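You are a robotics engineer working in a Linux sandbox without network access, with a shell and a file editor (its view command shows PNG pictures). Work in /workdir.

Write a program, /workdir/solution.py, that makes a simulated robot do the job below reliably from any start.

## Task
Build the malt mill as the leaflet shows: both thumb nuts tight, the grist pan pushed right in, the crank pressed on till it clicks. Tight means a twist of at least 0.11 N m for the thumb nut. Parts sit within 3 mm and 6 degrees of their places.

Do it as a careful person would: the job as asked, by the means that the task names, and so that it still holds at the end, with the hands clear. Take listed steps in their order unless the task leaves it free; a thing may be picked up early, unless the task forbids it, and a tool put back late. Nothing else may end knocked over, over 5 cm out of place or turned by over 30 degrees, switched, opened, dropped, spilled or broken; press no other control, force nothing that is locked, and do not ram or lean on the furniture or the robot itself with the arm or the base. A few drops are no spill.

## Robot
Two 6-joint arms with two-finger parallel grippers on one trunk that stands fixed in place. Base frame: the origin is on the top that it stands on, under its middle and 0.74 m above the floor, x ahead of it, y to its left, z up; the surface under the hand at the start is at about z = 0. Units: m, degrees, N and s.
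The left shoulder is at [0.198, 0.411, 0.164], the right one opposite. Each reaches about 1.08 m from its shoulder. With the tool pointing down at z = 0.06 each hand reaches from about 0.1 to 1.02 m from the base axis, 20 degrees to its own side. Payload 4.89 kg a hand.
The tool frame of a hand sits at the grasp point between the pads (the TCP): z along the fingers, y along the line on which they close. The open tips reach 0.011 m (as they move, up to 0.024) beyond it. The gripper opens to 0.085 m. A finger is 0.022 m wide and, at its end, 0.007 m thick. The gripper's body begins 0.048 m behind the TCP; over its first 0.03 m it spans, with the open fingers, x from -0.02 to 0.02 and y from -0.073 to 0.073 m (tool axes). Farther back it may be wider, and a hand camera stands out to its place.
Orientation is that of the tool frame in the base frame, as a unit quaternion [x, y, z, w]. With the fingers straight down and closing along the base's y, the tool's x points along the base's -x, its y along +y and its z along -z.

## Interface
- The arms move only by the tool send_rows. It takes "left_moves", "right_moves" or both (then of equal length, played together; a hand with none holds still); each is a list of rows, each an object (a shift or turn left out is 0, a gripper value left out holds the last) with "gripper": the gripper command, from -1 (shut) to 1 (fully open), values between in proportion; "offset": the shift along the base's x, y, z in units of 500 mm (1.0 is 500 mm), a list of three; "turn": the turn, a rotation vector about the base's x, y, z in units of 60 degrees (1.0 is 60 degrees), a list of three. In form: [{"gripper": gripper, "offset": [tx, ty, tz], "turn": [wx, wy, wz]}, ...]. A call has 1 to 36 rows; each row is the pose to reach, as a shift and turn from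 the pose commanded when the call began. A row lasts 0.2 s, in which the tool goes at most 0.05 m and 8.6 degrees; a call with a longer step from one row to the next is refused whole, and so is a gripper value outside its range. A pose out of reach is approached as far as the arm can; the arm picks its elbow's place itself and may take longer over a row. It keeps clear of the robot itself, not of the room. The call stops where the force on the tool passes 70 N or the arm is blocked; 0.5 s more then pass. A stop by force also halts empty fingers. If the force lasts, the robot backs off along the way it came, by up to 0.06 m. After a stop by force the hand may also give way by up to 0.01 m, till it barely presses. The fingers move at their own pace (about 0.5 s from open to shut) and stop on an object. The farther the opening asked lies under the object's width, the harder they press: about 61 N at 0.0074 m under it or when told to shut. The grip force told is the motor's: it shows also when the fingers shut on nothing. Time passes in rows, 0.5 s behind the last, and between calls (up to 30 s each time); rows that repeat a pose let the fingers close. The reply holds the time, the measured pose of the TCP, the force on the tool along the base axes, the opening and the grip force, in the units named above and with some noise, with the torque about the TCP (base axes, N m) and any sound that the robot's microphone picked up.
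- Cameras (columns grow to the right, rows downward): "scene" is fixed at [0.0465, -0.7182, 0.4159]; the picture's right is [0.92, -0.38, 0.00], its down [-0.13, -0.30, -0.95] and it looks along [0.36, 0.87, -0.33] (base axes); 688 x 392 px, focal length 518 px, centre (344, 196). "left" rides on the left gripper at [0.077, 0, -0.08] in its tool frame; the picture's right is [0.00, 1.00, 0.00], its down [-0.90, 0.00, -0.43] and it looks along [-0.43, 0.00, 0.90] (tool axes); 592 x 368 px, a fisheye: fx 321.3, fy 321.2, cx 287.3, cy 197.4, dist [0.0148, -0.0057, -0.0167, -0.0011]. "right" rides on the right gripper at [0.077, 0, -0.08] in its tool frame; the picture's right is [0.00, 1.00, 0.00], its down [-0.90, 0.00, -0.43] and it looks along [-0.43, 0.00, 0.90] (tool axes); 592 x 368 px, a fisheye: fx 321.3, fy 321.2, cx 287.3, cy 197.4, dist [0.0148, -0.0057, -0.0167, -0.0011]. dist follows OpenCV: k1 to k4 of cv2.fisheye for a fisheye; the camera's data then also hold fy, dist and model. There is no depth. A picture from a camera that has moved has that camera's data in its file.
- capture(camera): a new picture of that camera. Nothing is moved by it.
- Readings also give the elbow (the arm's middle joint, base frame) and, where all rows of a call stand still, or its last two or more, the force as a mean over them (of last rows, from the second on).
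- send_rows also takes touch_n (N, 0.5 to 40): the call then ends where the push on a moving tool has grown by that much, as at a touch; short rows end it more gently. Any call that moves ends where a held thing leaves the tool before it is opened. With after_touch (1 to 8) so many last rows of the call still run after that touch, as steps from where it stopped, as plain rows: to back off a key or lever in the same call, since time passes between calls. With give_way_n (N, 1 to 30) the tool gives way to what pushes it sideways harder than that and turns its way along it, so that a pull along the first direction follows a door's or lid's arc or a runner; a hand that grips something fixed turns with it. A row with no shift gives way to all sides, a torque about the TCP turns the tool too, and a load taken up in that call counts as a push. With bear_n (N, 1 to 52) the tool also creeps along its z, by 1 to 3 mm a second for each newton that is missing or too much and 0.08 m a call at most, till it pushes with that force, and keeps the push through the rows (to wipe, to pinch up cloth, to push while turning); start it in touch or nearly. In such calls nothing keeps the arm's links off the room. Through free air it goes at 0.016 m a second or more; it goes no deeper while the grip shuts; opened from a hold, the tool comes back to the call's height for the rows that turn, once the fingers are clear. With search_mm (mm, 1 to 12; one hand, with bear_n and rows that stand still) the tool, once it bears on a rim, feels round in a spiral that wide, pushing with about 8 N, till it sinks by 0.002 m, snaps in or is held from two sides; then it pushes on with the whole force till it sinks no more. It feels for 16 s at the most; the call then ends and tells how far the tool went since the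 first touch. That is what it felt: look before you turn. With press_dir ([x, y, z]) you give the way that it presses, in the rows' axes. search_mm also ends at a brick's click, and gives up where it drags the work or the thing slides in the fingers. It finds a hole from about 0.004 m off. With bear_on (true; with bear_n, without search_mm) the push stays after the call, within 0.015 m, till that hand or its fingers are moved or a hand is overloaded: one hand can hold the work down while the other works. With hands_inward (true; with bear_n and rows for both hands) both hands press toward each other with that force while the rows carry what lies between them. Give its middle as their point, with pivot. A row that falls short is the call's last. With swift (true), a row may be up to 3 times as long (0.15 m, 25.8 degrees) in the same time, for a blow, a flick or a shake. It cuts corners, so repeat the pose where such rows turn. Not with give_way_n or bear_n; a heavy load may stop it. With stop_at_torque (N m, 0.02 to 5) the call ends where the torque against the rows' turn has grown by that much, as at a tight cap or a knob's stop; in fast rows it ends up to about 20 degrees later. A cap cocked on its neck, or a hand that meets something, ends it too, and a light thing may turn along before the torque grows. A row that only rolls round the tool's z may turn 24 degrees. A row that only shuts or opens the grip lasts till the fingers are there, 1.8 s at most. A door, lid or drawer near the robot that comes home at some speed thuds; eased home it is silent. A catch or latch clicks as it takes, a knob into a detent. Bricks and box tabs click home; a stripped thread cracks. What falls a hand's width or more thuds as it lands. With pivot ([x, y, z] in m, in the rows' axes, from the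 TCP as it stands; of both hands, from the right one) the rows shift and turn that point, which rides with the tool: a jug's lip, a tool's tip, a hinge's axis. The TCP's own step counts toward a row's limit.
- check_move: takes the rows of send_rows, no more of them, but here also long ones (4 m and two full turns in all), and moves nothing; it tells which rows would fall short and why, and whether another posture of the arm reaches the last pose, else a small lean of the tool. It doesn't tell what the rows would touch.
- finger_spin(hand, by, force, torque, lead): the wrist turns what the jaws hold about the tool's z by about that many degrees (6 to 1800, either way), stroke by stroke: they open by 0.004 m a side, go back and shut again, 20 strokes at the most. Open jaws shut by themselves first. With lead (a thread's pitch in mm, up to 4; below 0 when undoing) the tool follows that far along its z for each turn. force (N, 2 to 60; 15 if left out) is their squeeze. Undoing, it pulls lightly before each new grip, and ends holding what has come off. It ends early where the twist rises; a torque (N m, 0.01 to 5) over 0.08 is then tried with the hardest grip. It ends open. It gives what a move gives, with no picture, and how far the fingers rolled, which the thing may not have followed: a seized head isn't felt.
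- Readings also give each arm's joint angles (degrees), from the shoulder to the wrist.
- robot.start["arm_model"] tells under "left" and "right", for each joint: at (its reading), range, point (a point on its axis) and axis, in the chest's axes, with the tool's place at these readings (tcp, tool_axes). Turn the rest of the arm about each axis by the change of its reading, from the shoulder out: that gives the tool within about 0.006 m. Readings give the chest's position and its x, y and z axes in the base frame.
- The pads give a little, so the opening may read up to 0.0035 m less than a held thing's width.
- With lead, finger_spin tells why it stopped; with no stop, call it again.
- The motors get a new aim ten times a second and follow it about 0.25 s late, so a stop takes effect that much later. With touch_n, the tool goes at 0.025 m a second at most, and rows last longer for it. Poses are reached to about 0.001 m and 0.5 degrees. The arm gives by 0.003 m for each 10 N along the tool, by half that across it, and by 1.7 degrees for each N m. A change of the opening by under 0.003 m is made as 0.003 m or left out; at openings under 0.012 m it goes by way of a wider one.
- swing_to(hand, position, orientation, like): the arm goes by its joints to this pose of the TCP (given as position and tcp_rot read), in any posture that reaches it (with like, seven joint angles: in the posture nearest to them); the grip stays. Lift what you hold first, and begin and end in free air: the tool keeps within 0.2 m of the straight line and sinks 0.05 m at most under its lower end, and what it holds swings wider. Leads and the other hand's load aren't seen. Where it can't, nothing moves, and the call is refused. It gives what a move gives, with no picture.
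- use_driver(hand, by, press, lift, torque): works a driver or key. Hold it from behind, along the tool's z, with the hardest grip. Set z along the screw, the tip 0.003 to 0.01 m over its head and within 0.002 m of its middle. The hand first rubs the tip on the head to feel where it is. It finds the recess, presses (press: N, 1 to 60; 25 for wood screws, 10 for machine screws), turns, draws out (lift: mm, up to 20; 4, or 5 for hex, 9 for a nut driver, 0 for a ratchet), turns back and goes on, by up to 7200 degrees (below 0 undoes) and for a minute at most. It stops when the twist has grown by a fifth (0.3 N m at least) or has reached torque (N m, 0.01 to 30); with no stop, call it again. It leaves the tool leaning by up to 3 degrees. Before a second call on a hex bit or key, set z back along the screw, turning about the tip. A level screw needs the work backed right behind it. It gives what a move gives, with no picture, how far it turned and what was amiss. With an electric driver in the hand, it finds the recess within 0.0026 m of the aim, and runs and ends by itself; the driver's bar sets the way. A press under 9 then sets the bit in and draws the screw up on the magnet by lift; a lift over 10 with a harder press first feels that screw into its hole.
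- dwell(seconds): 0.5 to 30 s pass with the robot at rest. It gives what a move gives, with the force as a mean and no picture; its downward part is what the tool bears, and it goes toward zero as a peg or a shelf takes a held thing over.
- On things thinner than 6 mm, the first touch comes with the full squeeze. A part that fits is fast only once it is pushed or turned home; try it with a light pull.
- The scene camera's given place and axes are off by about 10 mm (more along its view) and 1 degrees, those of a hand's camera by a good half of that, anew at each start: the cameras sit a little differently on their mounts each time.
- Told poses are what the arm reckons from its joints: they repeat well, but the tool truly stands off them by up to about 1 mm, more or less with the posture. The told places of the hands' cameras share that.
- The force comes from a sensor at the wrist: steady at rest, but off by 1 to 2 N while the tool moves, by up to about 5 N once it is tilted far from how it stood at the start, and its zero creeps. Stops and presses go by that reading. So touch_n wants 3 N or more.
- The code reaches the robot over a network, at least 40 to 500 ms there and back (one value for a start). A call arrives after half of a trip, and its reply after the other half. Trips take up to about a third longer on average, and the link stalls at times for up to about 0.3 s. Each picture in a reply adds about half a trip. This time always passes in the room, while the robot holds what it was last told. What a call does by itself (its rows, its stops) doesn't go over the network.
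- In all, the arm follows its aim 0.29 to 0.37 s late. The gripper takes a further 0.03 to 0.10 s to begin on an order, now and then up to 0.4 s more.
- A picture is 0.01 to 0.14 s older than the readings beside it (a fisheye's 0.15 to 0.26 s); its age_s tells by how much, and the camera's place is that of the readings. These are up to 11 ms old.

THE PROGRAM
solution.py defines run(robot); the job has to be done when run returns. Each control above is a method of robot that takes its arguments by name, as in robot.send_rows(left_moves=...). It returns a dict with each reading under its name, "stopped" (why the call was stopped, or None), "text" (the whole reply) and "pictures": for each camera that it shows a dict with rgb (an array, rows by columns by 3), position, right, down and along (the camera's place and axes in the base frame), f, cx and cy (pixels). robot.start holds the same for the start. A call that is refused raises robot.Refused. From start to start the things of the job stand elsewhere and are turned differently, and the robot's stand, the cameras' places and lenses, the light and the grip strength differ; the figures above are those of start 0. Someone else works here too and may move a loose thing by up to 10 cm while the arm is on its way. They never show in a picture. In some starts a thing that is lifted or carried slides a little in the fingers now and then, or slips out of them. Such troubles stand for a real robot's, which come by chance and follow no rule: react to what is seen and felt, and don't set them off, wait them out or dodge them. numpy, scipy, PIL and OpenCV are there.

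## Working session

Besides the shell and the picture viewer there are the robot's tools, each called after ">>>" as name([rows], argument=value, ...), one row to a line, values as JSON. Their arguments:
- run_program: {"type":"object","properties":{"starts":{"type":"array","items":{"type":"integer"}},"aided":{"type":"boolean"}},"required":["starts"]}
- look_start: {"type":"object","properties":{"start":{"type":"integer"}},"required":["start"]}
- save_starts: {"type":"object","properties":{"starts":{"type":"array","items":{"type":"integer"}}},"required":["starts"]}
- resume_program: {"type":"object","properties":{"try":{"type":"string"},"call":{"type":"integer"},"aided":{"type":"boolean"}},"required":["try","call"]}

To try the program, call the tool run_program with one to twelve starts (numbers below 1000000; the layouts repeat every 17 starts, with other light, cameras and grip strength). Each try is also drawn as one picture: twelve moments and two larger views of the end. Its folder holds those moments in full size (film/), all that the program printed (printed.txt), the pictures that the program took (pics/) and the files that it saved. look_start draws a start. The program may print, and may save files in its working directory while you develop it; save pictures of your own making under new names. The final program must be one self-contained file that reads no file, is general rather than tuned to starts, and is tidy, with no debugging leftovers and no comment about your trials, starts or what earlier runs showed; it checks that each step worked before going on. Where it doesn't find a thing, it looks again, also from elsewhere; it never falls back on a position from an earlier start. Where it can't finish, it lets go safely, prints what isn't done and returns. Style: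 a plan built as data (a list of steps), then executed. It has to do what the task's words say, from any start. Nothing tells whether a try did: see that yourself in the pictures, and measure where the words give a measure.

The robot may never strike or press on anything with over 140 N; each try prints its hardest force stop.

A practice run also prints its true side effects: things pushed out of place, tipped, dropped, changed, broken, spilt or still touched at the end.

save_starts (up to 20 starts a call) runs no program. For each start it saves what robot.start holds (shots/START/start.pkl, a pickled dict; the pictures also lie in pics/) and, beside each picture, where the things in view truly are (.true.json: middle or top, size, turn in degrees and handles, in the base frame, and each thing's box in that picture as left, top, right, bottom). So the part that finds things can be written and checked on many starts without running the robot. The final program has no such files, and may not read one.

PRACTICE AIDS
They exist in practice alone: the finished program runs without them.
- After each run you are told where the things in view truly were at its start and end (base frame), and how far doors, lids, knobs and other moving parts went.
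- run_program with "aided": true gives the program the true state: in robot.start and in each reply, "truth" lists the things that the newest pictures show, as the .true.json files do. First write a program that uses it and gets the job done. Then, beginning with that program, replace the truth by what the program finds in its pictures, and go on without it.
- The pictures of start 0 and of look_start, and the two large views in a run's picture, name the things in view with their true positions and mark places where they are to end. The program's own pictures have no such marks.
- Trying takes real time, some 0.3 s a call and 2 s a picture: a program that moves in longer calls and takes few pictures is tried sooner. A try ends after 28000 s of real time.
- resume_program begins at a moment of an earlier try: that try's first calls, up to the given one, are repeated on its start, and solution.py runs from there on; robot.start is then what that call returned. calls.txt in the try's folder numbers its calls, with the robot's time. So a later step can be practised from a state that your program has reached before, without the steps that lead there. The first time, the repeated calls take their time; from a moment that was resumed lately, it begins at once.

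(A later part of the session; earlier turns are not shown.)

```bash
cd /workdir && cat src/d_vision.py src/e_arm.py
```

```text
# ---------------------------------------------------------------- seeing

BLURS, DIRECTIONS = (2.0, 0.8), 8
TONE_SPREAD = np.array([0.15, 0.025, 0.035])
PLATE_MIDDLE, PLATE_HALF = np.array([0.06, 0.42]), np.array([0.101, 0.096])


class View:
    """A picture of a hand camera. Its mount holds the camera's calibration, shared by all its views."""

    def __init__(self, picture, mount):
        self.image = cv2.GaussianBlur(np.asarray(picture["rgb"], np.float32), (0, 0), 0.6)
        self.told = shift(picture["position"])
        axes = np.c_[picture["right"], picture["down"], picture["along"]]
        self.told[:3, :3] = Rotation.from_matrix(axes).as_matrix()
        self.focal = np.array([picture["f"], picture.get("fy", picture["f"])])
        self.centre = np.array([picture["cx"], picture["cy"]])
        self.dist = picture.get("dist", np.zeros(4))
        self.mount = mount
        self.blockers = []
        self.robot_depth = np.full(self.image.shape[:2], np.inf, np.float32)

    @property
    def pose(self):
        return self.told @ self.mount.error

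    def project(self, points):
        p = apply(inv(self.pose), points)
        r = np.hypot(p[..., 0], p[..., 1]) + 1e-12
        angle = np.arctan2(r, p[..., 2])
        square, k = np.minimum(angle * angle, 1.7), self.dist
        bent = angle * (1 + square * (k[0] + square * (k[1] + square * (k[2] + square * k[3]))))
        return p[..., :2] * (bent / r)[..., None] * self.focal + self.centre

    @property
    def eye(self):
        return self.pose[:3, 3]

    @property
    def tool(self):
        return self.told @ inv(self.mount.told)

    def cover(self, spheres):
        """Notes where parts of the robot, given as spheres, stand in the picture."""
        sight = spheres[:, :3] - self.eye
        distance = np.linalg.norm(sight, axis=1)
        angle = np.arange(12)[:, None] * np.pi / 6
        for k in np.argsort(-distance):
            if sight[k] @ self.pose[:3, 2] > 0.2 * distance[k] and distance[k] > 1.3 * spheres[k, 3]:
                a = unit(np.cross(sight[k], self.pose[:3, 0]))
                b = unit(np.cross(sight[k], a))
                rim = self.project(spheres[k, :3] + 1.1 * spheres[k, 3] * (np.cos(angle) * a + np.sin(angle) * b))
                cv2.fillConvexPoly(self.robot_depth, rim.round().astype(np.int32), float(distance[k]))

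    def shows(self, points):
        height, width = self.image.shape[:2]
        u, v = np.moveaxis(self.project(points), -1, 0)
        depth = self.robot_depth[np.clip(v, 0, height - 1).astype(int), np.clip(u, 0, width - 1).astype(int)]
        return ((u > 4) & (u < width - 5) & (v > 4) & (v < height - 5)
                & (np.hypot(u - self.centre[0], v - self.centre[1]) < self.focal[0])
                & (np.linalg.norm(points - self.eye, axis=-1) < depth))

    @cached_property
    def ridges(self):
        """Maps (blur x direction x rows x columns, 0 to 255) of how clearly an edge of that direction passes."""
        gx, gy = (cv2.Scharr(self.image, -1, *order, scale=1 / 32) for order in ((1, 0), (0, 1)))
        xx, xy, yy = (cv2.GaussianBlur((a * b).sum(2), (0, 0), 0.6) for a, b in ((gx, gx), (gx, gy), (gy, gy)))
        level = np.linalg.norm(self.image, axis=2) + 60
        maps = np.zeros((len(BLURS), DIRECTIONS, *level.shape), np.uint8)
        for k in range(DIRECTIONS):
            c, s = np.cos(k * np.pi / DIRECTIONS), np.sin(k * np.pi / DIRECTIONS)
            across = np.maximum(c * c * xx + 2 * c * s * xy + s * s * yy, 0)
            contrast = (np.maximum(np.sqrt(across) - np.sqrt(np.maximum(xx + yy - across, 0)), 0) / level) ** 2
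            ridge = (contrast / (cv2.dilate(contrast.astype(np.float32), np.ones((3, 3))) + 0.03 ** 2)).astype(np.float32)
            for b, blur in enumerate(BLURS):
                wide = cv2.GaussianBlur(ridge, (0, 0), blur) * (0.8 + 0.3 * blur)
                maps[b, k] = np.minimum(255, 255 * wide)
        return maps

    def tones(self):
        """Brightness and two colour differences of each pixel, in units of their spread on a plain surface."""
        red, green, blue = np.moveaxis(np.log(self.image + 12), -1, 0)
        return np.dstack([(red + green + blue) / 3, red - green, green - blue]) / TONE_SPREAD

    def backdrops(self):
        """For the table and for the arms' foot plates: the pixels that should show it, and those that may."""
        height, width = self.image.shape[:2]
        pixels = (np.dstack(np.meshgrid(np.arange(width), np.arange(height))) - self.centre) / self.focal
        angle = np.linalg.norm(pixels, axis=2) + 1e-9
        sight = np.dstack([pixels * (np.sin(angle) / angle)[..., None], np.cos(angle)]) @ self.pose[:3, :3].T
        ground = self.eye[:2] + sight[..., :2] * (self.eye[2] / np.maximum(-sight[..., 2:], 1e-3))
        off_plate = (abs(np.dstack([ground[..., 0], abs(ground[..., 1])]) - PLATE_MIDDLE) - PLATE_HALF).max(2)
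        free = np.isinf(self.robot_depth) & (angle < 1)
        return {"table": (free & (off_plate > 0.01) & (abs(ground - [0.3, 0]) < [0.3, 0.6]).all(2), free),
                "plate": (free & (off_plate < -0.01), off_plate < 0.012)}

    @cached_property
    def oddness(self):
        """How unlike its backdrop each pixel looks, from 0 to 1."""
        tones = self.tones()
        u, v = np.meshgrid(np.linspace(-1, 1, tones.shape[1]), np.linspace(-1, 1, tones.shape[0]))
        terms = np.dstack([np.ones_like(u), u, v, u * u, u * v, v * v])
        distance = np.full(u.shape, 1e4)
        for name, (sure, possible) in self.backdrops().items():
            if name not in self.mount.backdrops:
                continue
            off = tones - self.mount.backdrops[name]
            sample, basis = off[::3, ::3][sure[::3, ::3]], terms[::3, ::3][sure[::3, ::3]]
            shading = np.zeros((6, 3))
            for spread in ((3, 1.5, 1.5), 1, 1, 1, 1):
                weight = 1 / (1 + (((sample - basis @ shading) / spread) ** 2).sum(1, keepdims=True) / 2) ** 3
                shading = np.linalg.solve(basis.T @ (basis * weight) + np.diag([2, 20, 20, 20, 20, 20]),
                                          basis.T @ (sample * weight))
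            grain = sample - basis @ shading
            grain = grain[(grain ** 2).sum(1) < 6]
            spread = (grain.T @ grain + 10 * np.eye(3)) / (len(grain) + 10) + np.diag([0.4, 0.32, 0.29]) ** 2
            off -= terms @ shading
            unlike = ((off @ np.linalg.inv(spread)) * off).sum(2)
            distance = np.where(possible, np.minimum(distance, unlike), distance)
        return (distance ** 2 / (distance ** 2 + 22 ** 2)).astype(np.float32)

    def unhidden(self, bodies):
        """1 for the pixels that show neither the robot nor one of the bodies, else 0."""
        hidden = np.isfinite(self.robot_depth).astype(np.uint8)
        for body in [blocker for blocker, _ in self.blockers] + list(bodies):
            for points in body.shape.outlines:
                points = body.world(points)
                ahead = unit(points - self.eye) @ self.pose[:3, 2] > 0.1
                if ahead.sum() > 2:
                    cv2.fillConvexPoly(hidden, cv2.convexHull(self.project(points[ahead]).round().astype(np.int32)), 1)
        return 1 - cv2.dilate(hidden, np.ones((5, 5))).astype(np.float32)

    def colours(self, pixels):
        pixels = pixels.astype(np.float32)
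        return cv2.remap(self.image, pixels[..., 0], pixels[..., 1], cv2.INTER_CUBIC,
                         borderMode=cv2.BORDER_REPLICATE)


@dataclass
class Mount:
    """A hand camera's told place on the tool, how it truly sits against that, and the tones of its backdrops."""
    told: np.ndarray
    error: np.ndarray = field(default_factory=lambda: np.eye(4))
    backdrops: dict = field(default_factory=dict)

    def learn_backdrops(self, views):
        for name in ("table", "plate"):
            sample = np.vstack([view.tones()[view.backdrops()[name][0]][::7] for view in views])
            if len(sample) > 50:
                sample = sample[::len(sample) // 1500 + 1]
                self.backdrops[name] = sample[(cdist(sample, sample) < 1.5).sum(1).argmax()]


class Outline:
    """The points on a body's edges that a view should show, and how they move in its picture."""

    def __init__(self, body, view, others=(), most=None):
        eye = view.eye
        index = body.shape.seen_from(body.local(eye), most)
        points = body.world(body.shape.points[index])
        keep = view.shows(points)
        for other, margin in itertools.chain(view.blockers, ((other, 0.2 * MM) for other in others)):
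            keep[keep] = ~other.hides(points[keep], eye, margin)
        self.view, self.index, self.points = view, index[keep], points[keep]
        self.pixels = view.project(self.points)
        self.slope = (view.project(self.points[:, None] + 1e-5 * np.eye(3)) - self.pixels[:, None]) / 1e-5
        along = np.einsum("ikj,ik->ij", self.slope, body.shape.along[self.index] @ body.pose[:3, :3].T)
        density = np.linalg.norm(self.slope, axis=(1, 2)) / np.sqrt(2)
        self.weight = body.shape.weight[self.index] * np.minimum(1, np.linalg.norm(along, axis=1) / density)
        self.along = unit(along)
        self.across = self.along[:, ::-1] * [1, -1]
        self.direction = (np.arctan2(*self.across.T[::-1]) * DIRECTIONS / np.pi).round().astype(int) % DIRECTIONS
        self.origin = body.pose[:3, 3]

    def flow(self, twists):
        """Pixel motions (points x twists x 2) for twists of the body, see play()."""
        motion = (twists[:, :3] + np.cross(twists[:, 3:6], self.points[:, None])
                  + twists[:, 6:] * (self.points - self.origin)[:, None])
        return motion @ self.slope

    def score(self, moves, blur):
        """How much edge lies under the points after each set of moves (sets x points x 2)."""
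        maps = self.view.ridges[blur]
        u, v = np.moveaxis(self.pixels + 0.5 + moves, -1, 0).astype(np.int32)
        return maps[self.direction, v.clip(0, maps.shape[1] - 1), u.clip(0, maps.shape[2] - 1)] @ self.weight / 255

    def nearest(self, reach):
        """For each point, how far across it the likeliest edge lies (pixels) and how clear that is."""
        if not len(self.index):
            return np.zeros(0), np.zeros(0)
        steps = np.arange(-np.ceil(reach) - 1.5, np.ceil(reach) + 1.51, 0.5)
        line = self.pixels[:, None] + self.across[:, None] * steps[:, None]
        a, b, c = (self.view.colours(line + side * self.along[:, None]) for side in (-1.0, 0.0, 1.0))
        mean = (a + b + c) / 3
        rise = np.linalg.norm(mean[:, 2:] - mean[:, :-2], axis=2)
        askew = np.linalg.norm(a - c, axis=2)[:, 2:-2] / 2
        contrast = np.maximum(0, rise[:, 1:-1] - askew) / (np.linalg.norm(mean[:, 2:-2], axis=2) + 60)
        offsets = steps[2:-2]
        peak = (rise[:, 1:-1] >= rise[:, :-2]) & (rise[:, 1:-1] > rise[:, 2:]) & (abs(offsets) <= reach + 0.3)
        clear = peak * contrast ** 2 / (contrast ** 2 + 0.04 ** 2)
        best = (clear * np.exp(-(offsets / reach) ** 2)).argmax(1)
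        row = np.arange(len(best))
        a, b, c = (rise[row, best + k] for k in range(3))
        fine = np.clip(0.5 * (a - c) / np.minimum(a - 2 * b + c, -1e-6), -0.5, 0.5)
        return offsets[best] + fine * 0.5, clear[row, best]


def trust(offset, clear, reach):
    return clear / (1 + (offset / (0.4 * reach)) ** 2) ** 2


def play(frame, shifts=(0, 0, 0), turns=(0, 0, 0), growth=0.0):
    """Twists (velocity at the base's origin, spin, growth) that span how far a body may lie off its pose:
    shifts (mm) along and turns (degrees) about the axes of a frame."""
    axes = frame[:3, :3].T
    spins = axes * np.radians(turns)[:, None]
    twists = np.r_[np.c_[axes * np.array(shifts)[:, None] * MM, np.zeros((3, 4))],
                   np.c_[np.cross(frame[:3, 3], spins), spins, np.zeros(3)], [[0, 0, 0, 0, 0, 0, growth]]]
    return twists[twists.any(1)]


def twisted(body, twist):
    middle = body.middle
    pose = shift(middle + twist[:3] + np.cross(twist[3:6], middle)) @ turn(twist[3:6], np.degrees(1)) @ shift(-middle)
    return replace(body, pose=pose @ body.pose, scale=body.scale * (1 + twist[6]))


def search(body, views, twists, others=(), count=1500):
    """The pose within the play at which most of the body's edges lie on edges in the views."""
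    outlines = [outline for outline in (Outline(body, view, others, 500) for view in views) if len(outline.index) > 5]
    if not outlines:
        return body
    flows = [outline.flow(twists) for outline in outlines]
    pixel = 1 / np.maximum(1, np.sqrt(np.concatenate([(flow ** 2).sum(2) for flow in flows]).mean(0)))
    random = np.random.default_rng(0)
    tries = random.uniform(-1, 1, (count, len(twists)))
    for blur, jitter, size in ((0, 1.2, 600), (0, 0.8, 600), (1, 0.5, 300), (1, 0.25, 150), (1, 0, 0)):
        scores = sum(outline.score(np.tensordot(tries, flow, (1, 1)), blur) for outline, flow in zip(outlines, flows))
        best = tries[np.argsort(-scores * (1 - 0.02 * (tries ** 2).mean(1)))[:max(1, size // 10)]]
        tries = np.r_[best, np.repeat(best, 9, 0) + random.normal(0, jitter, (9 * len(best), len(twists))) * pixel]
        tries = tries.clip(-1.1, 1.1)
    return twisted(body, best[0] @ twists)


def refine(body, views, twists, others=(), reaches=(2.5, 2, 1.5, 1.5)):
    """The pose nearby at which the body's edges lie best on those in the views."""
    gone = np.zeros(len(twists))
    for reach in reaches:
        normal, push = np.eye(len(twists)), -gone
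        for view in views:
            outline = Outline(body, view, others)
            offset, clear = outline.nearest(reach)
            weight = trust(offset, clear, reach) * outline.weight
            effect = np.einsum("ikj,ij->ik", outline.flow(twists), outline.across)
            normal, push = normal + effect.T @ (effect * weight[:, None]), push + effect.T @ (weight * offset)
        step = np.linalg.solve(normal, push)
        body, gone = twisted(body, step @ twists), gone + step
    return body


def tally(body, views, others=()):
    """How many of the body's edge points the views bear out, and how many they should show."""
    outlines = [Outline(body, view, others) for view in views]
    return (sum(trust(*outline.nearest(2), 2) @ outline.weight for outline in outlines),
            sum(outline.weight.sum() for outline in outlines))


def support(body, views, others=()):
    """The share (0 to 1) of the body's edges that the views bear out."""
    found, total = tally(body, views, others)
    return found / (total + 10)


def fill(body, views):
    """How much the least striking piece of the body stands out from the backdrop, from 0 to 1."""
    least = 1.0
    for core in body.shape.cores:
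        points, values = body.world(core), []
        for view in views:
            u, v = view.project(points[view.shows(points)]).round().astype(int).T
            values += list(view.oddness[v, u])
        least = min(least, np.mean(values) if values else 1.0)
    return least


def fit(body, views, twists, others=()):
    return refine(search(body, views, twists, others), views, twists, others)


def calibrate(body, views):
    """Fits the pose and scale of an upright body, and with them the mount of the camera that took the views."""
    mount = views[0].mount
    rough = play(shift(body.middle), (12, 12, 0), (0, 0, 3), 0.06)
    guides = [fit(search(body, [view], rough, count=6000), [view], play(shift(body.middle), (2, 2, 5), (1.5, 1.5, 1.5)))
              for view in views]
    marks = [view.project(guide.world(body.shape.points)) for view, guide in zip(views, guides)]
    sureness = [support(guide, [view]) ** 2 for view, guide in zip(views, guides)]
    for step, reach in enumerate((30, 10, 5, 3, 2.5, 2, 1.5, 1.5, 1.5)):
        twists = play(shift(body.middle), (10, 10, 10), (0, 0, 3), 0.03)
        normal, push = np.eye(11), np.zeros(11)
        for view, mark, sure in zip(views, marks, sureness):
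            outline = Outline(body, view)
            if step < 4:
                offset, clear = ((mark[outline.index] - outline.pixels) * outline.across).sum(1), sure
            else:
                offset, clear = outline.nearest(reach)
            weight = trust(offset, clear, reach) * outline.weight
            flow = np.concatenate([outline.flow(twists), -outline.flow(play(view.pose, (5, 5, 5), (1, 1, 1)))], 1)
            effect = np.einsum("ikj,ij->ik", flow, outline.across)
            normal, push = normal + effect.T @ (effect * weight[:, None]), push + effect.T @ (weight * offset)
        change = np.linalg.solve(normal, push)
        body = twisted(body, change[:5] @ twists)
        mount.error = mount.error @ nudge(np.eye(4), np.r_[5 * MM * change[5:8], np.radians(change[8:11])])
    return body


# ---------------------------------------------------------------- the arms

UPPER_ARM, FOREARM, WRIST_SIDE, WRIST_OUT, WRIST_DOWN = 0.425, 0.392, 0.134, 0.1, 0.242
CAMERA = shift(0.0766, 0, -0.080) @ turn(Z, 90) @ turn(X, -25.5)
OPEN = 0.085


def tip_reach(gap):
    """How far the finger tips stand beyond the TCP at an opening."""
    return np.sqrt(0.0575 ** 2 - (gap / 2 - 0.0057) ** 2) - 0.033


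def beads(a, b, radius, count):
    return np.c_[np.linspace(a, b, count), np.full(count, radius)]


def hand_spheres(gap):
    """Spheres (x, y, z, radius) that fill the gripper and its camera, in the tool frame."""
    y, tip = gap / 2, tip_reach(gap)
    knuckle = np.array([0.055 + 0.08 * gap, -0.064 - 0.27 * gap])
    side = [beads((x, y + 0.0038, tip - 0.003), (x, y + 0.0038, tip - 0.034), 0.0038, 6) for x in (-0.0078, 0, 0.0078)]
    for x in (-1, 1):
        side += [beads((0.004 * x, y + 0.009, tip - 0.030), (0.004 * x, y + 0.024, tip - 0.051), 0.008, 3),
                 beads((0.012 * x, y + 0.008, tip - 0.045), (0.012 * x, 0.014, -0.075), 0.008, 4),
                 beads((0.004 * x, y + 0.026, tip - 0.053), (0.004 * x, *knuckle), 0.009, 4)]
    side = np.vstack(side)
    return np.vstack([side, side * [1, -1, 1, 1], beads((0, -0.025, -0.090), (0, 0.025, -0.090), 0.026, 3),
                      beads((0, 0, -0.112), (0, 0, -0.145), 0.042, 2),
                      beads((0.082, -0.005, -0.090), (0.082, 0.005, -0.090), 0.021, 2),
                      beads((0.070, 0, -0.110), (0.045, 0, -0.125), 0.016, 2),
                      beads((-0.043, 0, -0.085), (-0.043, 0, -0.105), 0.020, 2)])


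class Arm:
    """Kinematics of one arm. Joint vectors hold its six moving joints, in degrees."""

    def __init__(self, hand, start):
        model = start["arm_model"][hand]
        self.base = np.add(model["point"][0], start["chest position"])
        self.side = np.sign(model["axis"][0][2])
        self.limits = np.delete(np.array(model["range"]), 2, 0) + np.outer([6, 6, 4, 4, 6, 13], [1, -1])

    def chain(self, joints):
        q = np.radians(np.atleast_2d(joints))
        bearing, pitch = self.side * q[:, 0], q[:, 1] + q[:, 2] - q[:, 3]
        out = np.c_[np.cos(bearing), np.sin(bearing), 0 * bearing]
        aside = self.side * np.cross(Z, out)

        def leaning(angle):
            return out * np.sin(angle)[:, None] + Z * np.cos(angle)[:, None]

        elbow = self.base + UPPER_ARM * leaning(q[:, 1])
        wrist = elbow + FOREARM * leaning(q[:, 1] + q[:, 2])
        centre = wrist + WRIST_SIDE * aside + WRIST_OUT * leaning(pitch + np.pi / 2)
        axes = (Rotation.from_euler("ZYX", np.c_[bearing, pitch, self.side * (np.pi / 2 - q[:, 4])])
                * Rotation.from_euler("z", -self.side * q[:, 5:])).as_matrix() @ DOWN[:3, :3]
        tool = np.tile(np.eye(4), (len(q), 1, 1))
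        tool[:, :3, :3], tool[:, :3, 3] = axes, centre + WRIST_DOWN * axes[:, :, 2]
        return aside, elbow, wrist, centre, tool

    def tool(self, joints):
        return self.chain(joints)[-1]

    def solve(self, poses):
        """Joints for tool poses, elbow up and wrist outward; NaN where a pose is out of reach."""
        poses = np.reshape(poses, (-1, 4, 4))
        along = poses[:, :3, 2]
        centre = poses[:, :3, 3] - WRIST_DOWN * along - self.base
        with np.errstate(invalid="ignore"):
            bearing = (np.arctan2(centre[:, 1], centre[:, 0])
                       - np.arcsin(self.side * WRIST_SIDE / np.hypot(centre[:, 0], centre[:, 1])))
            out = np.c_[np.cos(bearing), np.sin(bearing), 0 * bearing]
            left = np.cross(Z, out)
            roll = np.arcsin((along * left).sum(1))
            pitch = np.arctan2(-(along * out).sum(1), -along[:, 2])
            r = (centre * out).sum(1) - WRIST_OUT * np.cos(pitch)
            h = centre[:, 2] + WRIST_OUT * np.sin(pitch)
            bend = np.arccos((r * r + h * h - UPPER_ARM ** 2 - FOREARM ** 2) / (2 * UPPER_ARM * FOREARM))
            lift = np.arctan2(r, h) - np.arctan2(FOREARM * np.sin(bend), UPPER_ARM + FOREARM * np.cos(bend))
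            ahead = out * np.cos(pitch)[:, None] - Z * np.sin(pitch)[:, None]
            spin = np.arctan2(-(poses[:, :3, 1] * ahead).sum(1), -(poses[:, :3, 0] * ahead).sum(1))
            q = np.degrees(np.c_[self.side * bearing, lift, bend, lift + bend - pitch,
                                 np.pi / 2 - self.side * roll, -self.side * spin])
            q[:, 0] = wrap(q[:, 0])
            good = ((q > self.limits[:, 0]) & (q < self.limits[:, 1])).all(1) & (abs(q[:, 4] - 90) < 72) & (q[:, 2] > 12)
        q[~good] = np.nan
        return q

    def spheres(self, joints):
        """Centres (postures x spheres x 3) and radii of spheres that fill the links, and the tool poses."""
        aside, elbow, wrist, centre, tool = self.chain(joints)
        base = np.broadcast_to(self.base, elbow.shape)
        down = tool[:, :3, 2]
        links = [(base - 0.13 * Z, base + 0.005 * Z, 0.066, 4),
                 (base + 0.06 * aside, base + 0.155 * aside, 0.068, 3),
                 (base + 0.138 * aside, elbow + 0.138 * aside, 0.056, 10),
                 (elbow + 0.15 * aside, elbow + 0.02 * aside, 0.066, 3),
                 (elbow + 0.007 * aside, wrist + 0.007 * aside, 0.047, 10),
                 (wrist - 0.015 * aside, wrist + WRIST_SIDE * aside, 0.047, 5),
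                 (1.2 * (wrist + WRIST_SIDE * aside) - 0.2 * centre, centre, 0.047, 4),
                 (centre - 0.02 * down, centre + 0.08 * down, 0.047, 4)]
        centres = np.concatenate([np.linspace(a, b, n, axis=1) for a, b, _, n in links], 1)
        return centres, np.concatenate([np.full(n, r) for _, _, r, n in links]), tool


def finger_pads(gap):
    tip, y = tip_reach(gap) / MM, gap / 2 / MM
    link = prism(0, [(y + 7, tip - 18), (y + 14, tip - 20), (y + 34, tip - 52), (y + 7, tip - 52)], (-11, 11))
    return Shape(mirrored([box((-11, 11), (y, y + 7.5), (tip - 38, tip)), link], 1), step=20)
```

```bash
cd /workdir && cat src/f_grasps.py src/g_rig.py src/h_finding.py
```

```text
# ---------------------------------------------------------------- ways to hold the parts

@dataclass(frozen=True)
class Grasp:
    """The tool's pose in a part's frame, the width held there and how second-rate the hold is."""
    tool: np.ndarray
    width: float
    cost: float


@dataclass(frozen=True)
class Handle:
    """Two opposite faces of a part, in millimetres. The fingers may come at them from any of the angles,
    counted about the closing axis from the usual approach, and go past the centre by any of the depths."""
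    centre: tuple
    closing: np.ndarray
    width: float
    depths: tuple
    angles: tuple = tuple(np.arange(-180, 180, 22.5))
    approach: np.ndarray = field(default_factory=lambda: -Z)
    cost: float = 0.0

    def grasps(self, scale):
        width = self.width * scale * MM
        for angle, (rank, depth), side in itertools.product(self.angles, enumerate(self.depths), (1, -1)):
            z = apply(turn(self.closing, angle), self.approach)
            tool = shift(np.array(self.centre) * scale * MM + z * (depth * MM - tip_reach(width)))
            tool[:3, :3] = np.c_[np.cross(side * self.closing, z), side * self.closing, z]
            yield Grasp(tool, width, self.cost + 0.5 * rank)


HANDLES = {
    "bearing": [Handle((0, 0, 21), X, 15.4, (7, 2, -2)), Handle((0, 0, 16), Y, 19.4, (6, 1, -2), cost=1)],
    "idle roller": [Handle((0, 0, 0), Y, 29.2, (4.5,), (0, -20, 20, -40, 40))],
    "drive roller": [Handle((1.5, 0, 0), Y, 29.2, (3.5,), (0, -20, 20, -40, 40))],
    "keeper bar": [Handle((0, 0, 15), X, 15.6, (1.5, -2, -5)), Handle((0, 0, 15), Y, 54, (3, -2), cost=1)],
    "thumb nut": [Handle((0, 0, 10.4), Y, 20.8, (5, 1, -2))],
    "crank": [Handle((17.2, 0, -26), X, 5.1, (7, 4), (-90, -110, 90, 110))],
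    "hopper": [Handle((43.4, 0, 90), X, 2.8, (10,), (0, -22.5, 22.5, -45, 45))],
    "pan": [Handle((0, -66, 24), X, 13.6, (3, 0), (0, 22.5, 45, 60))]}

HALF_TURN = [np.eye(4), turn(Z, 180)]
ROLLS = [turn(X, angle) for angle in (0, -14, 14, -28, 28)]
SYMMETRIES = {"bearing": HALF_TURN, "keeper bar": HALF_TURN, "hopper": HALF_TURN, "drive roller": ROLLS,
              "idle roller": [a @ b for a in HALF_TURN for b in ROLLS], "crank": [np.eye(4)], "pan": [np.eye(4)],
              "thumb nut": [turn(Z, angle) for angle in range(0, 360, 20)]}


# ---------------------------------------------------------------- moving the robot

TRAVEL_CLEARANCE = 0.02
PARKING = [(bearing, -15, 100, 85, 90, 0) for bearing in (-55, -100, -150, -10)]


def other(hand):
    return HANDS[1 - HANDS.index(hand)]


def gripper_row(gap):
    return {} if gap is None else {"gripper": float(np.clip(2 * gap / OPEN - 1, -1, 1))}


class Rig:
    """The robot, what it knows to stand around it, and ways between postures that touch nothing."""

    def __init__(self, robot):
        self.robot, self.state = robot, dict(robot.start)
        self.arms = {hand: Arm(hand, robot.start) for hand in HANDS}
        self.mounts = {hand: Mount(CAMERA.copy()) for hand in HANDS}
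        self.camera_offsets = {hand: [] for hand in HANDS}
        self.held = {hand: None for hand in HANDS}
        self.table = 0.0
        self.wall = shift(0.76, 0, 0)
        self.things = []
        self.mast = Body(mast_shape(), np.eye(4))
        plate = Shape([box((-101, 101), (-96, 96), (-20, 0))], step=50)
        self.plates = [Body(plate, shift(arm.base * [1, 1, 0])) for arm in self.arms.values()]
        self.scene_camera = np.r_[robot.start["pictures"]["scene"]["position"], 0.05]
        self.random = np.random.default_rng(0)

    def call(self, control, **arguments):
        try:
            reply = getattr(self.robot, control)(**arguments)
        except self.robot.Refused as refusal:
            raise Setback(f"{control} was refused: {refusal}")
        if control not in ("capture", "check_move"):
            self.state.update(reply)
        return reply

    def tool(self, hand):
        pose = shift(self.state[f"{hand}_position"])
        pose[:3, :3] = Rotation.from_quat(self.state[f"{hand}_tcp_rot"]).as_matrix()
        return pose

    def joints(self, hand):
        return np.delete(self.state[f"{hand}_joint angles"], 2)

    def gap(self, hand):
        return float(np.clip(self.state[f"{hand}_finger_gap"], 0, OPEN))

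    def force(self, hand):
        return np.array(self.state[f"{hand}_contact_force"])

    def robot_spheres(self, hand, joints=None):
        centres, radii, tool = self.arms[hand].spheres(self.joints(hand) if joints is None else joints)
        gripper = hand_spheres(self.gap(hand))
        return np.r_[np.c_[centres[0], radii], np.c_[apply(tool[0], gripper[:, :3]), gripper[:, 3]]]

    def clearance(self, hand, joints, gap=None, load=None, things=None, other_joints=None):
        """The least distance (0.05 at most) of the arm, and of a load given in the tool frame, from all else.

        The links are counted as thicker than they are. A posture of NaN has no clearance."""
        joints = np.atleast_2d(joints)
        result = np.full(len(joints), -1.0)
        good = ~np.isnan(joints).any(1)
        if not good.any():
            return result
        links, link_radii, tools = self.arms[hand].spheres(joints[good])
        carried = hand_spheres(self.gap(hand) if gap is None else gap)
        if load is not None:
            outline = load.world(load.shape.points[::max(1, len(load.shape.points) // 90)])
            carried = np.r_[carried, np.c_[outline, np.zeros(len(outline))]]
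        points = np.einsum("nij,kj->nki", tools[:, :3, :3], carried[:, :3]) + tools[:, None, :3, 3]
        centres = np.concatenate([links[:, 4:], points], 1)
        radii = np.broadcast_to(np.r_[link_radii[4:] + 0.003, carried[:, 3]], centres.shape[:2])
        gaps = np.minimum(centres[..., 2] - self.table, -apply(inv(self.wall), centres)[..., 0]) - radii
        for body in [self.mast, *self.plates, *(self.things if things is None else things)]:
            gaps = np.minimum(gaps, body.clearance(centres, radii))
        gaps[:, :4] += 0.015  # the shoulder only turns on the spot and needs less room
        least = np.minimum(gaps.min(1), 0.05)

        far = self.robot_spheres(other(hand), other_joints)
        far = np.r_[far[(far[:, 3] > 0.015) | (np.arange(len(far)) % 4 == 0)], [self.scene_camera]]
        coarse = (radii[0] > 0.015) | (np.arange(radii.shape[1]) % 4 == 0)
        gaps = cdist(centres[:, coarse].reshape(-1, 3), far[:, :3]) - far[:, 3] - 0.008
        least = np.minimum(least, (gaps.min(1).reshape(len(least), -1) - radii[:, coarse]).min(1))
        outer = np.arange(radii.shape[1]) >= 26
        for own, limb in ((slice(0, 17), coarse & outer), (slice(17, 28), coarse & (np.arange(len(outer)) >= 39))):
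            gaps = np.linalg.norm(centres[:, limb, None] - links[:, None, own], axis=3) - link_radii[own]
            least = np.minimum(least, (gaps.min(2) - radii[:, limb]).min(1) - 0.005)
        result[good] = least
        return result

    def route(self, hand, start, goal, **world):
        """Postures that lead from start to goal clear of everything, or None."""
        arm = self.arms[hand]
        ends = arm.tool([start, goal])
        slack = self.clearance(hand, [start, goal], **world) - 0.002

        def through(stops):
            if np.isnan(stops).any():
                return None
            way = np.vstack([np.linspace(a, b, int(abs(b - a).max() / 1.5) + 2) for a, b in zip(stops, stops[1:])])
            tools = arm.tool(way)
            need = np.minimum(TRAVEL_CLEARANCE, np.min(
                [slack[k] + 0.15 * np.linalg.norm(tools[:, :3, 3] - ends[k, :3, 3], axis=1) for k in (0, 1)], 0))
            return way if all((self.clearance(hand, way[part], **world) >= need[part]).all()
                              for part in (slice(0, None, 8), slice(None))) else None

        def raised(joints, pose, height):
            return arm.solve(shift(0, 0, height - pose[2, 3]) @ pose)[0] if height > pose[2, 3] else joints

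        near = np.linalg.norm(ends[0, :3, 3] - ends[1, :3, 3]) < 0.12
        for height in ([-1.0] if near else []) + [0.2, 0.26, 0.33, 0.42]:
            way = through([start, raised(start, ends[0], height), raised(goal, ends[1], height), goal])
            if way is not None:
                return way
        for attempt in range(150):
            stops = [start]
            for k in (0, 1):
                aside = shift(self.random.normal(0, 0.03, 3) * [1, 1, 0] + Z * self.random.uniform(0.02, 0.2))
                stops.append(arm.solve(aside @ ends[k])[0])
            if attempt % 3:
                lift, bend = self.random.uniform(-25, 15), self.random.uniform(70, 115)
                middle = (np.array(start) + goal) / 2
                stops.insert(2, np.array([middle[0] + self.random.normal(0, 20), lift, bend, lift + bend, 90, middle[5]]))
            way = through(stops + [goal])
            if way is not None:
                return way
        return None

    def rows(self, hand, poses, gap=None):
        here = self.tool(hand)
        twists = [between(here, pose) for pose in poses]
        return [{"offset": (twist[:3] / 0.5).tolist(), "turn": (np.degrees(twist[3:]) / 60).tolist(), **gripper_row(gap)}
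                for twist in twists]

    def send(self, hand, poses, gap=None, **options):
        return self.call("send_rows", **{f"{hand}_moves": self.rows(hand, poses, gap)}, **options)

    def follow(self, hand, poses, gap=None):
        """Moves through free air; anything that stops the hand is a setback.

        The arm ignores steps of under a millimetre and lags behind long ones, so the last row is made short."""
        poses = list(poses)
        before = poses[-2] if len(poses) > 1 else self.tool(hand)
        last = apart(before, poses[-1])[0]
        if last > 5 * MM:
            poses.insert(-1, nudge(poses[-1], between(poses[-1], before) * 2.8 * MM / last))
        while poses:
            here = self.tool(hand)
            count = 1
            while count < min(len(poses), 36) and apart(here, poses[count])[1] < 160:
                count += 1
            batch, poses = poses[:count], poses[count:]
            reply = self.send(hand, batch, gap)
            distance, angle = apart(self.tool(hand), batch[-1])
            if reply["stopped"] or distance > 0.006 or angle > 3:
                raise Setback(f"the {hand} arm didn't get through: {reply['stopped'] or 'it fell short'}")

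    def line(self, hand, pose, gap=None, step=0.02):
        self.follow(hand, straight(self.tool(hand), pose, step, 6), gap)

    def grip(self, hand, gap):
        self.call("send_rows", **{f"{hand}_moves": [gripper_row(gap)]})

    def travel(self, hand, goal, gap=None):
        """Goes to a posture, round whatever stands in the way."""
        start = self.joints(hand)
        if abs(start - goal).max() < 0.3:
            return
        way = self.route(hand, start, goal, gap=gap, load=self.held[hand])
        if way is None:
            raise Setback(f"no free way for the {hand} arm")
        tools = self.arms[hand].tool(way)
        pace = [max(distance / 0.04, angle / 7.5) for distance, angle in map(apart, tools, tools[1:])]
        pace = np.r_[0, np.cumsum(np.maximum(pace, abs(np.diff(way, axis=0)).max(1) / 12) + 1e-9)]
        marks = np.linspace(0, pace[-1], int(pace[-1]) + 2)
        marks = np.sort(np.r_[marks[1:], 0.35 * marks[1], pace[-1] - 0.35 * marks[1]])
        self.follow(hand, self.arms[hand].tool(np.array([np.interp(marks, pace, q) for q in way.T]).T), gap)

    def capture(self, hand):
        picture = self.call("capture", camera=hand)["pictures"][hand]
        mount = self.mounts[hand]
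        view = View(picture, mount)
        tool = view.told @ inv(CAMERA)
        self.camera_offsets[hand].append((view.told[:3, 3] - self.tool(hand)[:3, 3]) @ tool[:3, :3])
        mount.told[:3, 3] = np.median(self.camera_offsets[hand], 0)
        own = self.robot_spheres(hand)
        view.cover(np.r_[own[own[:, 3] > 0.005], self.robot_spheres(other(hand))])
        view.blockers = [(Body(finger_pads(self.gap(hand)), view.tool), 0.3 * MM), (self.mast, 0.0)]
        return view


# ---------------------------------------------------------------- finding things on the table

CELL = 0.003
SURE_SUPPORT, LEAST_SUPPORT = 0.38, 0.22
LEVELS = np.array([4, 10, 19, 29, 42, 62, 85]) * MM
CORNER, FAR_CORNER = np.array([-0.15, -0.84]), np.array([0.9, 0.84])


@cache
def stencil(rest):
    """Spots (x, y, level) that a part covers as seen from anywhere above, and spots around it that it doesn't."""
    body, random = rest.body((0, 0, 0), 0, 1.0), np.random.default_rng(0)
    corners = body.world(body.shape.corners)
    margin = 0.011 + 0.1 * body.radius
    spots = random.uniform(corners.min(0)[:2] - margin, corners.max(0)[:2] + margin, (2500, 2))
    level = random.choice(np.flatnonzero(LEVELS < corners[:, 2].max()), len(spots))
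    points = np.c_[spots, LEVELS[level]]
    sights = [Z] + [apply(turn(Z, bearing), [0.6, 0, 1]) for bearing in range(0, 360, 60)]
    covered = sum(body.hides(points - sight * points[:, 2:], 2 * sight, 0) for sight in sights)
    spots = np.c_[spots, level]
    return spots[covered == len(sights)][:60], spots[covered <= 1][:60]


class Chart:
    """For spots at some levels above the table: how much they stand out from it, over all views that show them."""

    def __init__(self, views, table, known=()):
        self.views, self.table, self.known = views, table, list(known)
        self.grid = np.dstack(np.meshgrid(*map(np.arange, CORNER, FAR_CORNER, (CELL, CELL)), indexing="ij"))
        odd, seen = np.zeros((2, len(LEVELS), *self.grid.shape[:2]), np.float32)
        for view in views:
            unhidden = view.unhidden(known)
            maps = np.dstack([view.oddness * unhidden, unhidden])
            for level, height in enumerate(LEVELS):
                points = np.dstack([self.grid[::2, ::2], np.full(self.grid[::2, ::2].shape[:2], table + height)])
                nearness = (0.3 / np.linalg.norm(points - view.eye, axis=2)) ** 2
                fields = cv2.pyrUp(np.dstack([view.project(points), nearness]).astype(np.float32))
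                fields = fields[:self.grid.shape[0], :self.grid.shape[1]]
                found = cv2.remap(maps, fields[..., 0], fields[..., 1], cv2.INTER_LINEAR)
                odd[level] += found[..., 0] * np.minimum(fields[..., 2], 1)
                seen[level] += found[..., 1] * np.minimum(fields[..., 2], 1)
        self.odd = (odd + 0.01) / (seen + 0.03)
        self.seen = seen[0] > 0.15

    def bare_table(self):
        """The largest patch of cells that show nothing but the table."""
        bare = cv2.morphologyEx(((self.odd[0] < 0.3) & self.seen).astype(np.uint8), cv2.MORPH_OPEN, np.ones((5, 5)))
        _, labels, sizes, _ = cv2.connectedComponentsWithStats(bare)
        return labels == 1 + sizes[1:, cv2.CC_STAT_AREA].argmax()

    def matches(self, rest, scale, area):
        """The best places for a part lying in that way: for each, the bodies that fit there about equally well."""
        inside, outside = stencil(rest)
        radius = SHAPES[rest.kind].radius
        anchor = inside[np.linalg.norm(inside[:, :2] - inside[:, :2].mean(0), axis=1).argmin()]
        spots = np.r_[inside, outside]
        weights = np.r_[np.full(len(inside), 1 / len(inside)), np.full(len(outside), -1 / len(outside))]
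        stride = 1 + (radius > 0.07) + (radius > 0.2)
        cells = np.argwhere(((self.odd[int(anchor[2])] > 0.5) & area)[::stride, ::stride]) * stride
        if not len(cells):
            return
        step = np.clip(np.degrees(0.008 / radius), 4, 22.5)
        yaws = np.linspace(0, rest.period, int(np.ceil(rest.period / step)), endpoint=False)
        border = int(2 * radius / CELL) + 10
        odd = np.pad(self.odd, ((0, 0), (border, border), (border, border)), constant_values=0.5)
        base = np.ravel_multi_index((0, *(cells + border).T), odd.shape)
        scores = np.zeros((len(yaws), len(cells)))
        for k, yaw in enumerate(yaws):
            offsets = ((spots[:, :2] - anchor[:2]) @ turn(Z, yaw)[:2, :2].T * scale / CELL).round()
            offsets = (spots[:, 2] * odd[0].size + offsets @ [odd.shape[2], 1]).astype(int)
            scores[k] = odd.ravel()[base[:, None] + offsets] @ weights
        for _ in range(4 if radius > 0.04 else 10):
            best = scores.max()
            if best < 0.28:
                return
            near = np.flatnonzero(np.linalg.norm(cells - cells[scores.max(0).argmax()], axis=1) * CELL < min(0.8 * radius, 0.04))
            by_yaw, where = scores[:, near].max(1), near[scores[:, near].argmax(1)]
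            peak = (by_yaw >= np.maximum(np.roll(by_yaw, 1), np.roll(by_yaw, -1))) | (radius < 0.025)
            places = [np.r_[self.grid[tuple(cells[cell])] - turn(Z, yaw)[:2, :2] @ anchor[:2] * scale, self.table]
                      for cell, yaw in zip(where, yaws)]
            yield [rest.body(places[k], yaws[k], scale) for k in np.flatnonzero(peak & (by_yaw > best - 0.17))], step
            scores[:, near] = 0

    def best_views(self, body, count):
        def worth(view):
            points = body.world(body.shape.points[::len(body.shape.points) // 40 + 1])
            shown = view.shows(points)
            for other in self.known:
                shown &= ~other.hides(points, view.eye, 0)
            return shown.mean() ** 2 / max(np.linalg.norm(body.middle - view.eye), 0.2)

        worths = np.array([worth(view) for view in self.views])
        return [self.views[k] for k in np.argsort(-worths)[:count] if worths[k] > 0.3 * worths.max() > 0]

    def candidates(self, rest, scale, area, rough):
        """Bodies lying in that way, each with the weight of its evidence and its edges' support."""
        for bodies, step in self.matches(rest, scale, area):
            views = self.best_views(bodies[0], 1 if rough else 3)
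            slack = 2 + 8 * rough + 0.12 * bodies[0].radius / MM

            def freedom(body):
                return play(shift(body.middle), (slack, slack, 0), (0, 0, (9 + 0.3 * step) * (rest.period > 1)), 0.06 * rough)

            if len(bodies) > 3:
                bodies = [search(body, views[:1], freedom(body), self.known, 400) for body in bodies]
                bodies = sorted(bodies, key=lambda body: -support(body, views, self.known))[:3]
            for body in bodies:
                body = search(body, views, freedom(body), self.known, int(300 * slack))
                body = fit(body, views, 0.3 * freedom(body), self.known)
                share, filled = support(body, views, self.known), fill(body, views)
                note("candidate", rest.kind, rest.about_x, rest.about_y, (body.middle * 1e3).round(), share, filled)
                if filled > 0.3 or rough:
                    yield share * (0.5 + filled) * 0.85 ** rest.flips, share, body

    def find(self, wanted, scale, area, rough=False):
        """Up to so many bodies of each kind: first all that are beyond doubt, then the likeliest for the rest."""
        found, area = [], area.astype(np.uint8)
        for flips, sure in ((0, True), (2, True), (2, False)):
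            for kind, count in wanted.items():
                missing = count - sum(body.kind == kind for body in found)
                rests = [rest for rest in RESTS if rest.kind == kind and rest.flips <= flips and missing]
                options = [option for rest in rests for option in self.candidates(rest, scale, area > 0, rough)]
                for _, share, body in sorted(options, key=lambda option: -option[0]):
                    enough = SURE_SUPPORT if sure and "roller" not in kind else LEAST_SUPPORT
                    if missing and share > enough and not any(overlap(body, other) for other in found + self.known):
                        found.append(body)
                        missing -= 1
                        outline = ((footprint(body) - CORNER) / CELL)[..., ::-1].round().astype(np.int32)
                        cv2.fillConvexPoly(area, outline, 0)
                        cv2.polylines(area, [outline], True, 0, 3)
        return found


def footprint(body):
    return cv2.convexHull(body.world(body.shape.corners)[:, :2].astype(np.float32))


def overlap(a, b):
    """Whether two bodies claim the same part of the table."""
    outlines = footprint(a), footprint(b)
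    return cv2.intersectConvexConvex(*outlines)[0] > 0.6 * min(map(cv2.contourArea, outlines))
```

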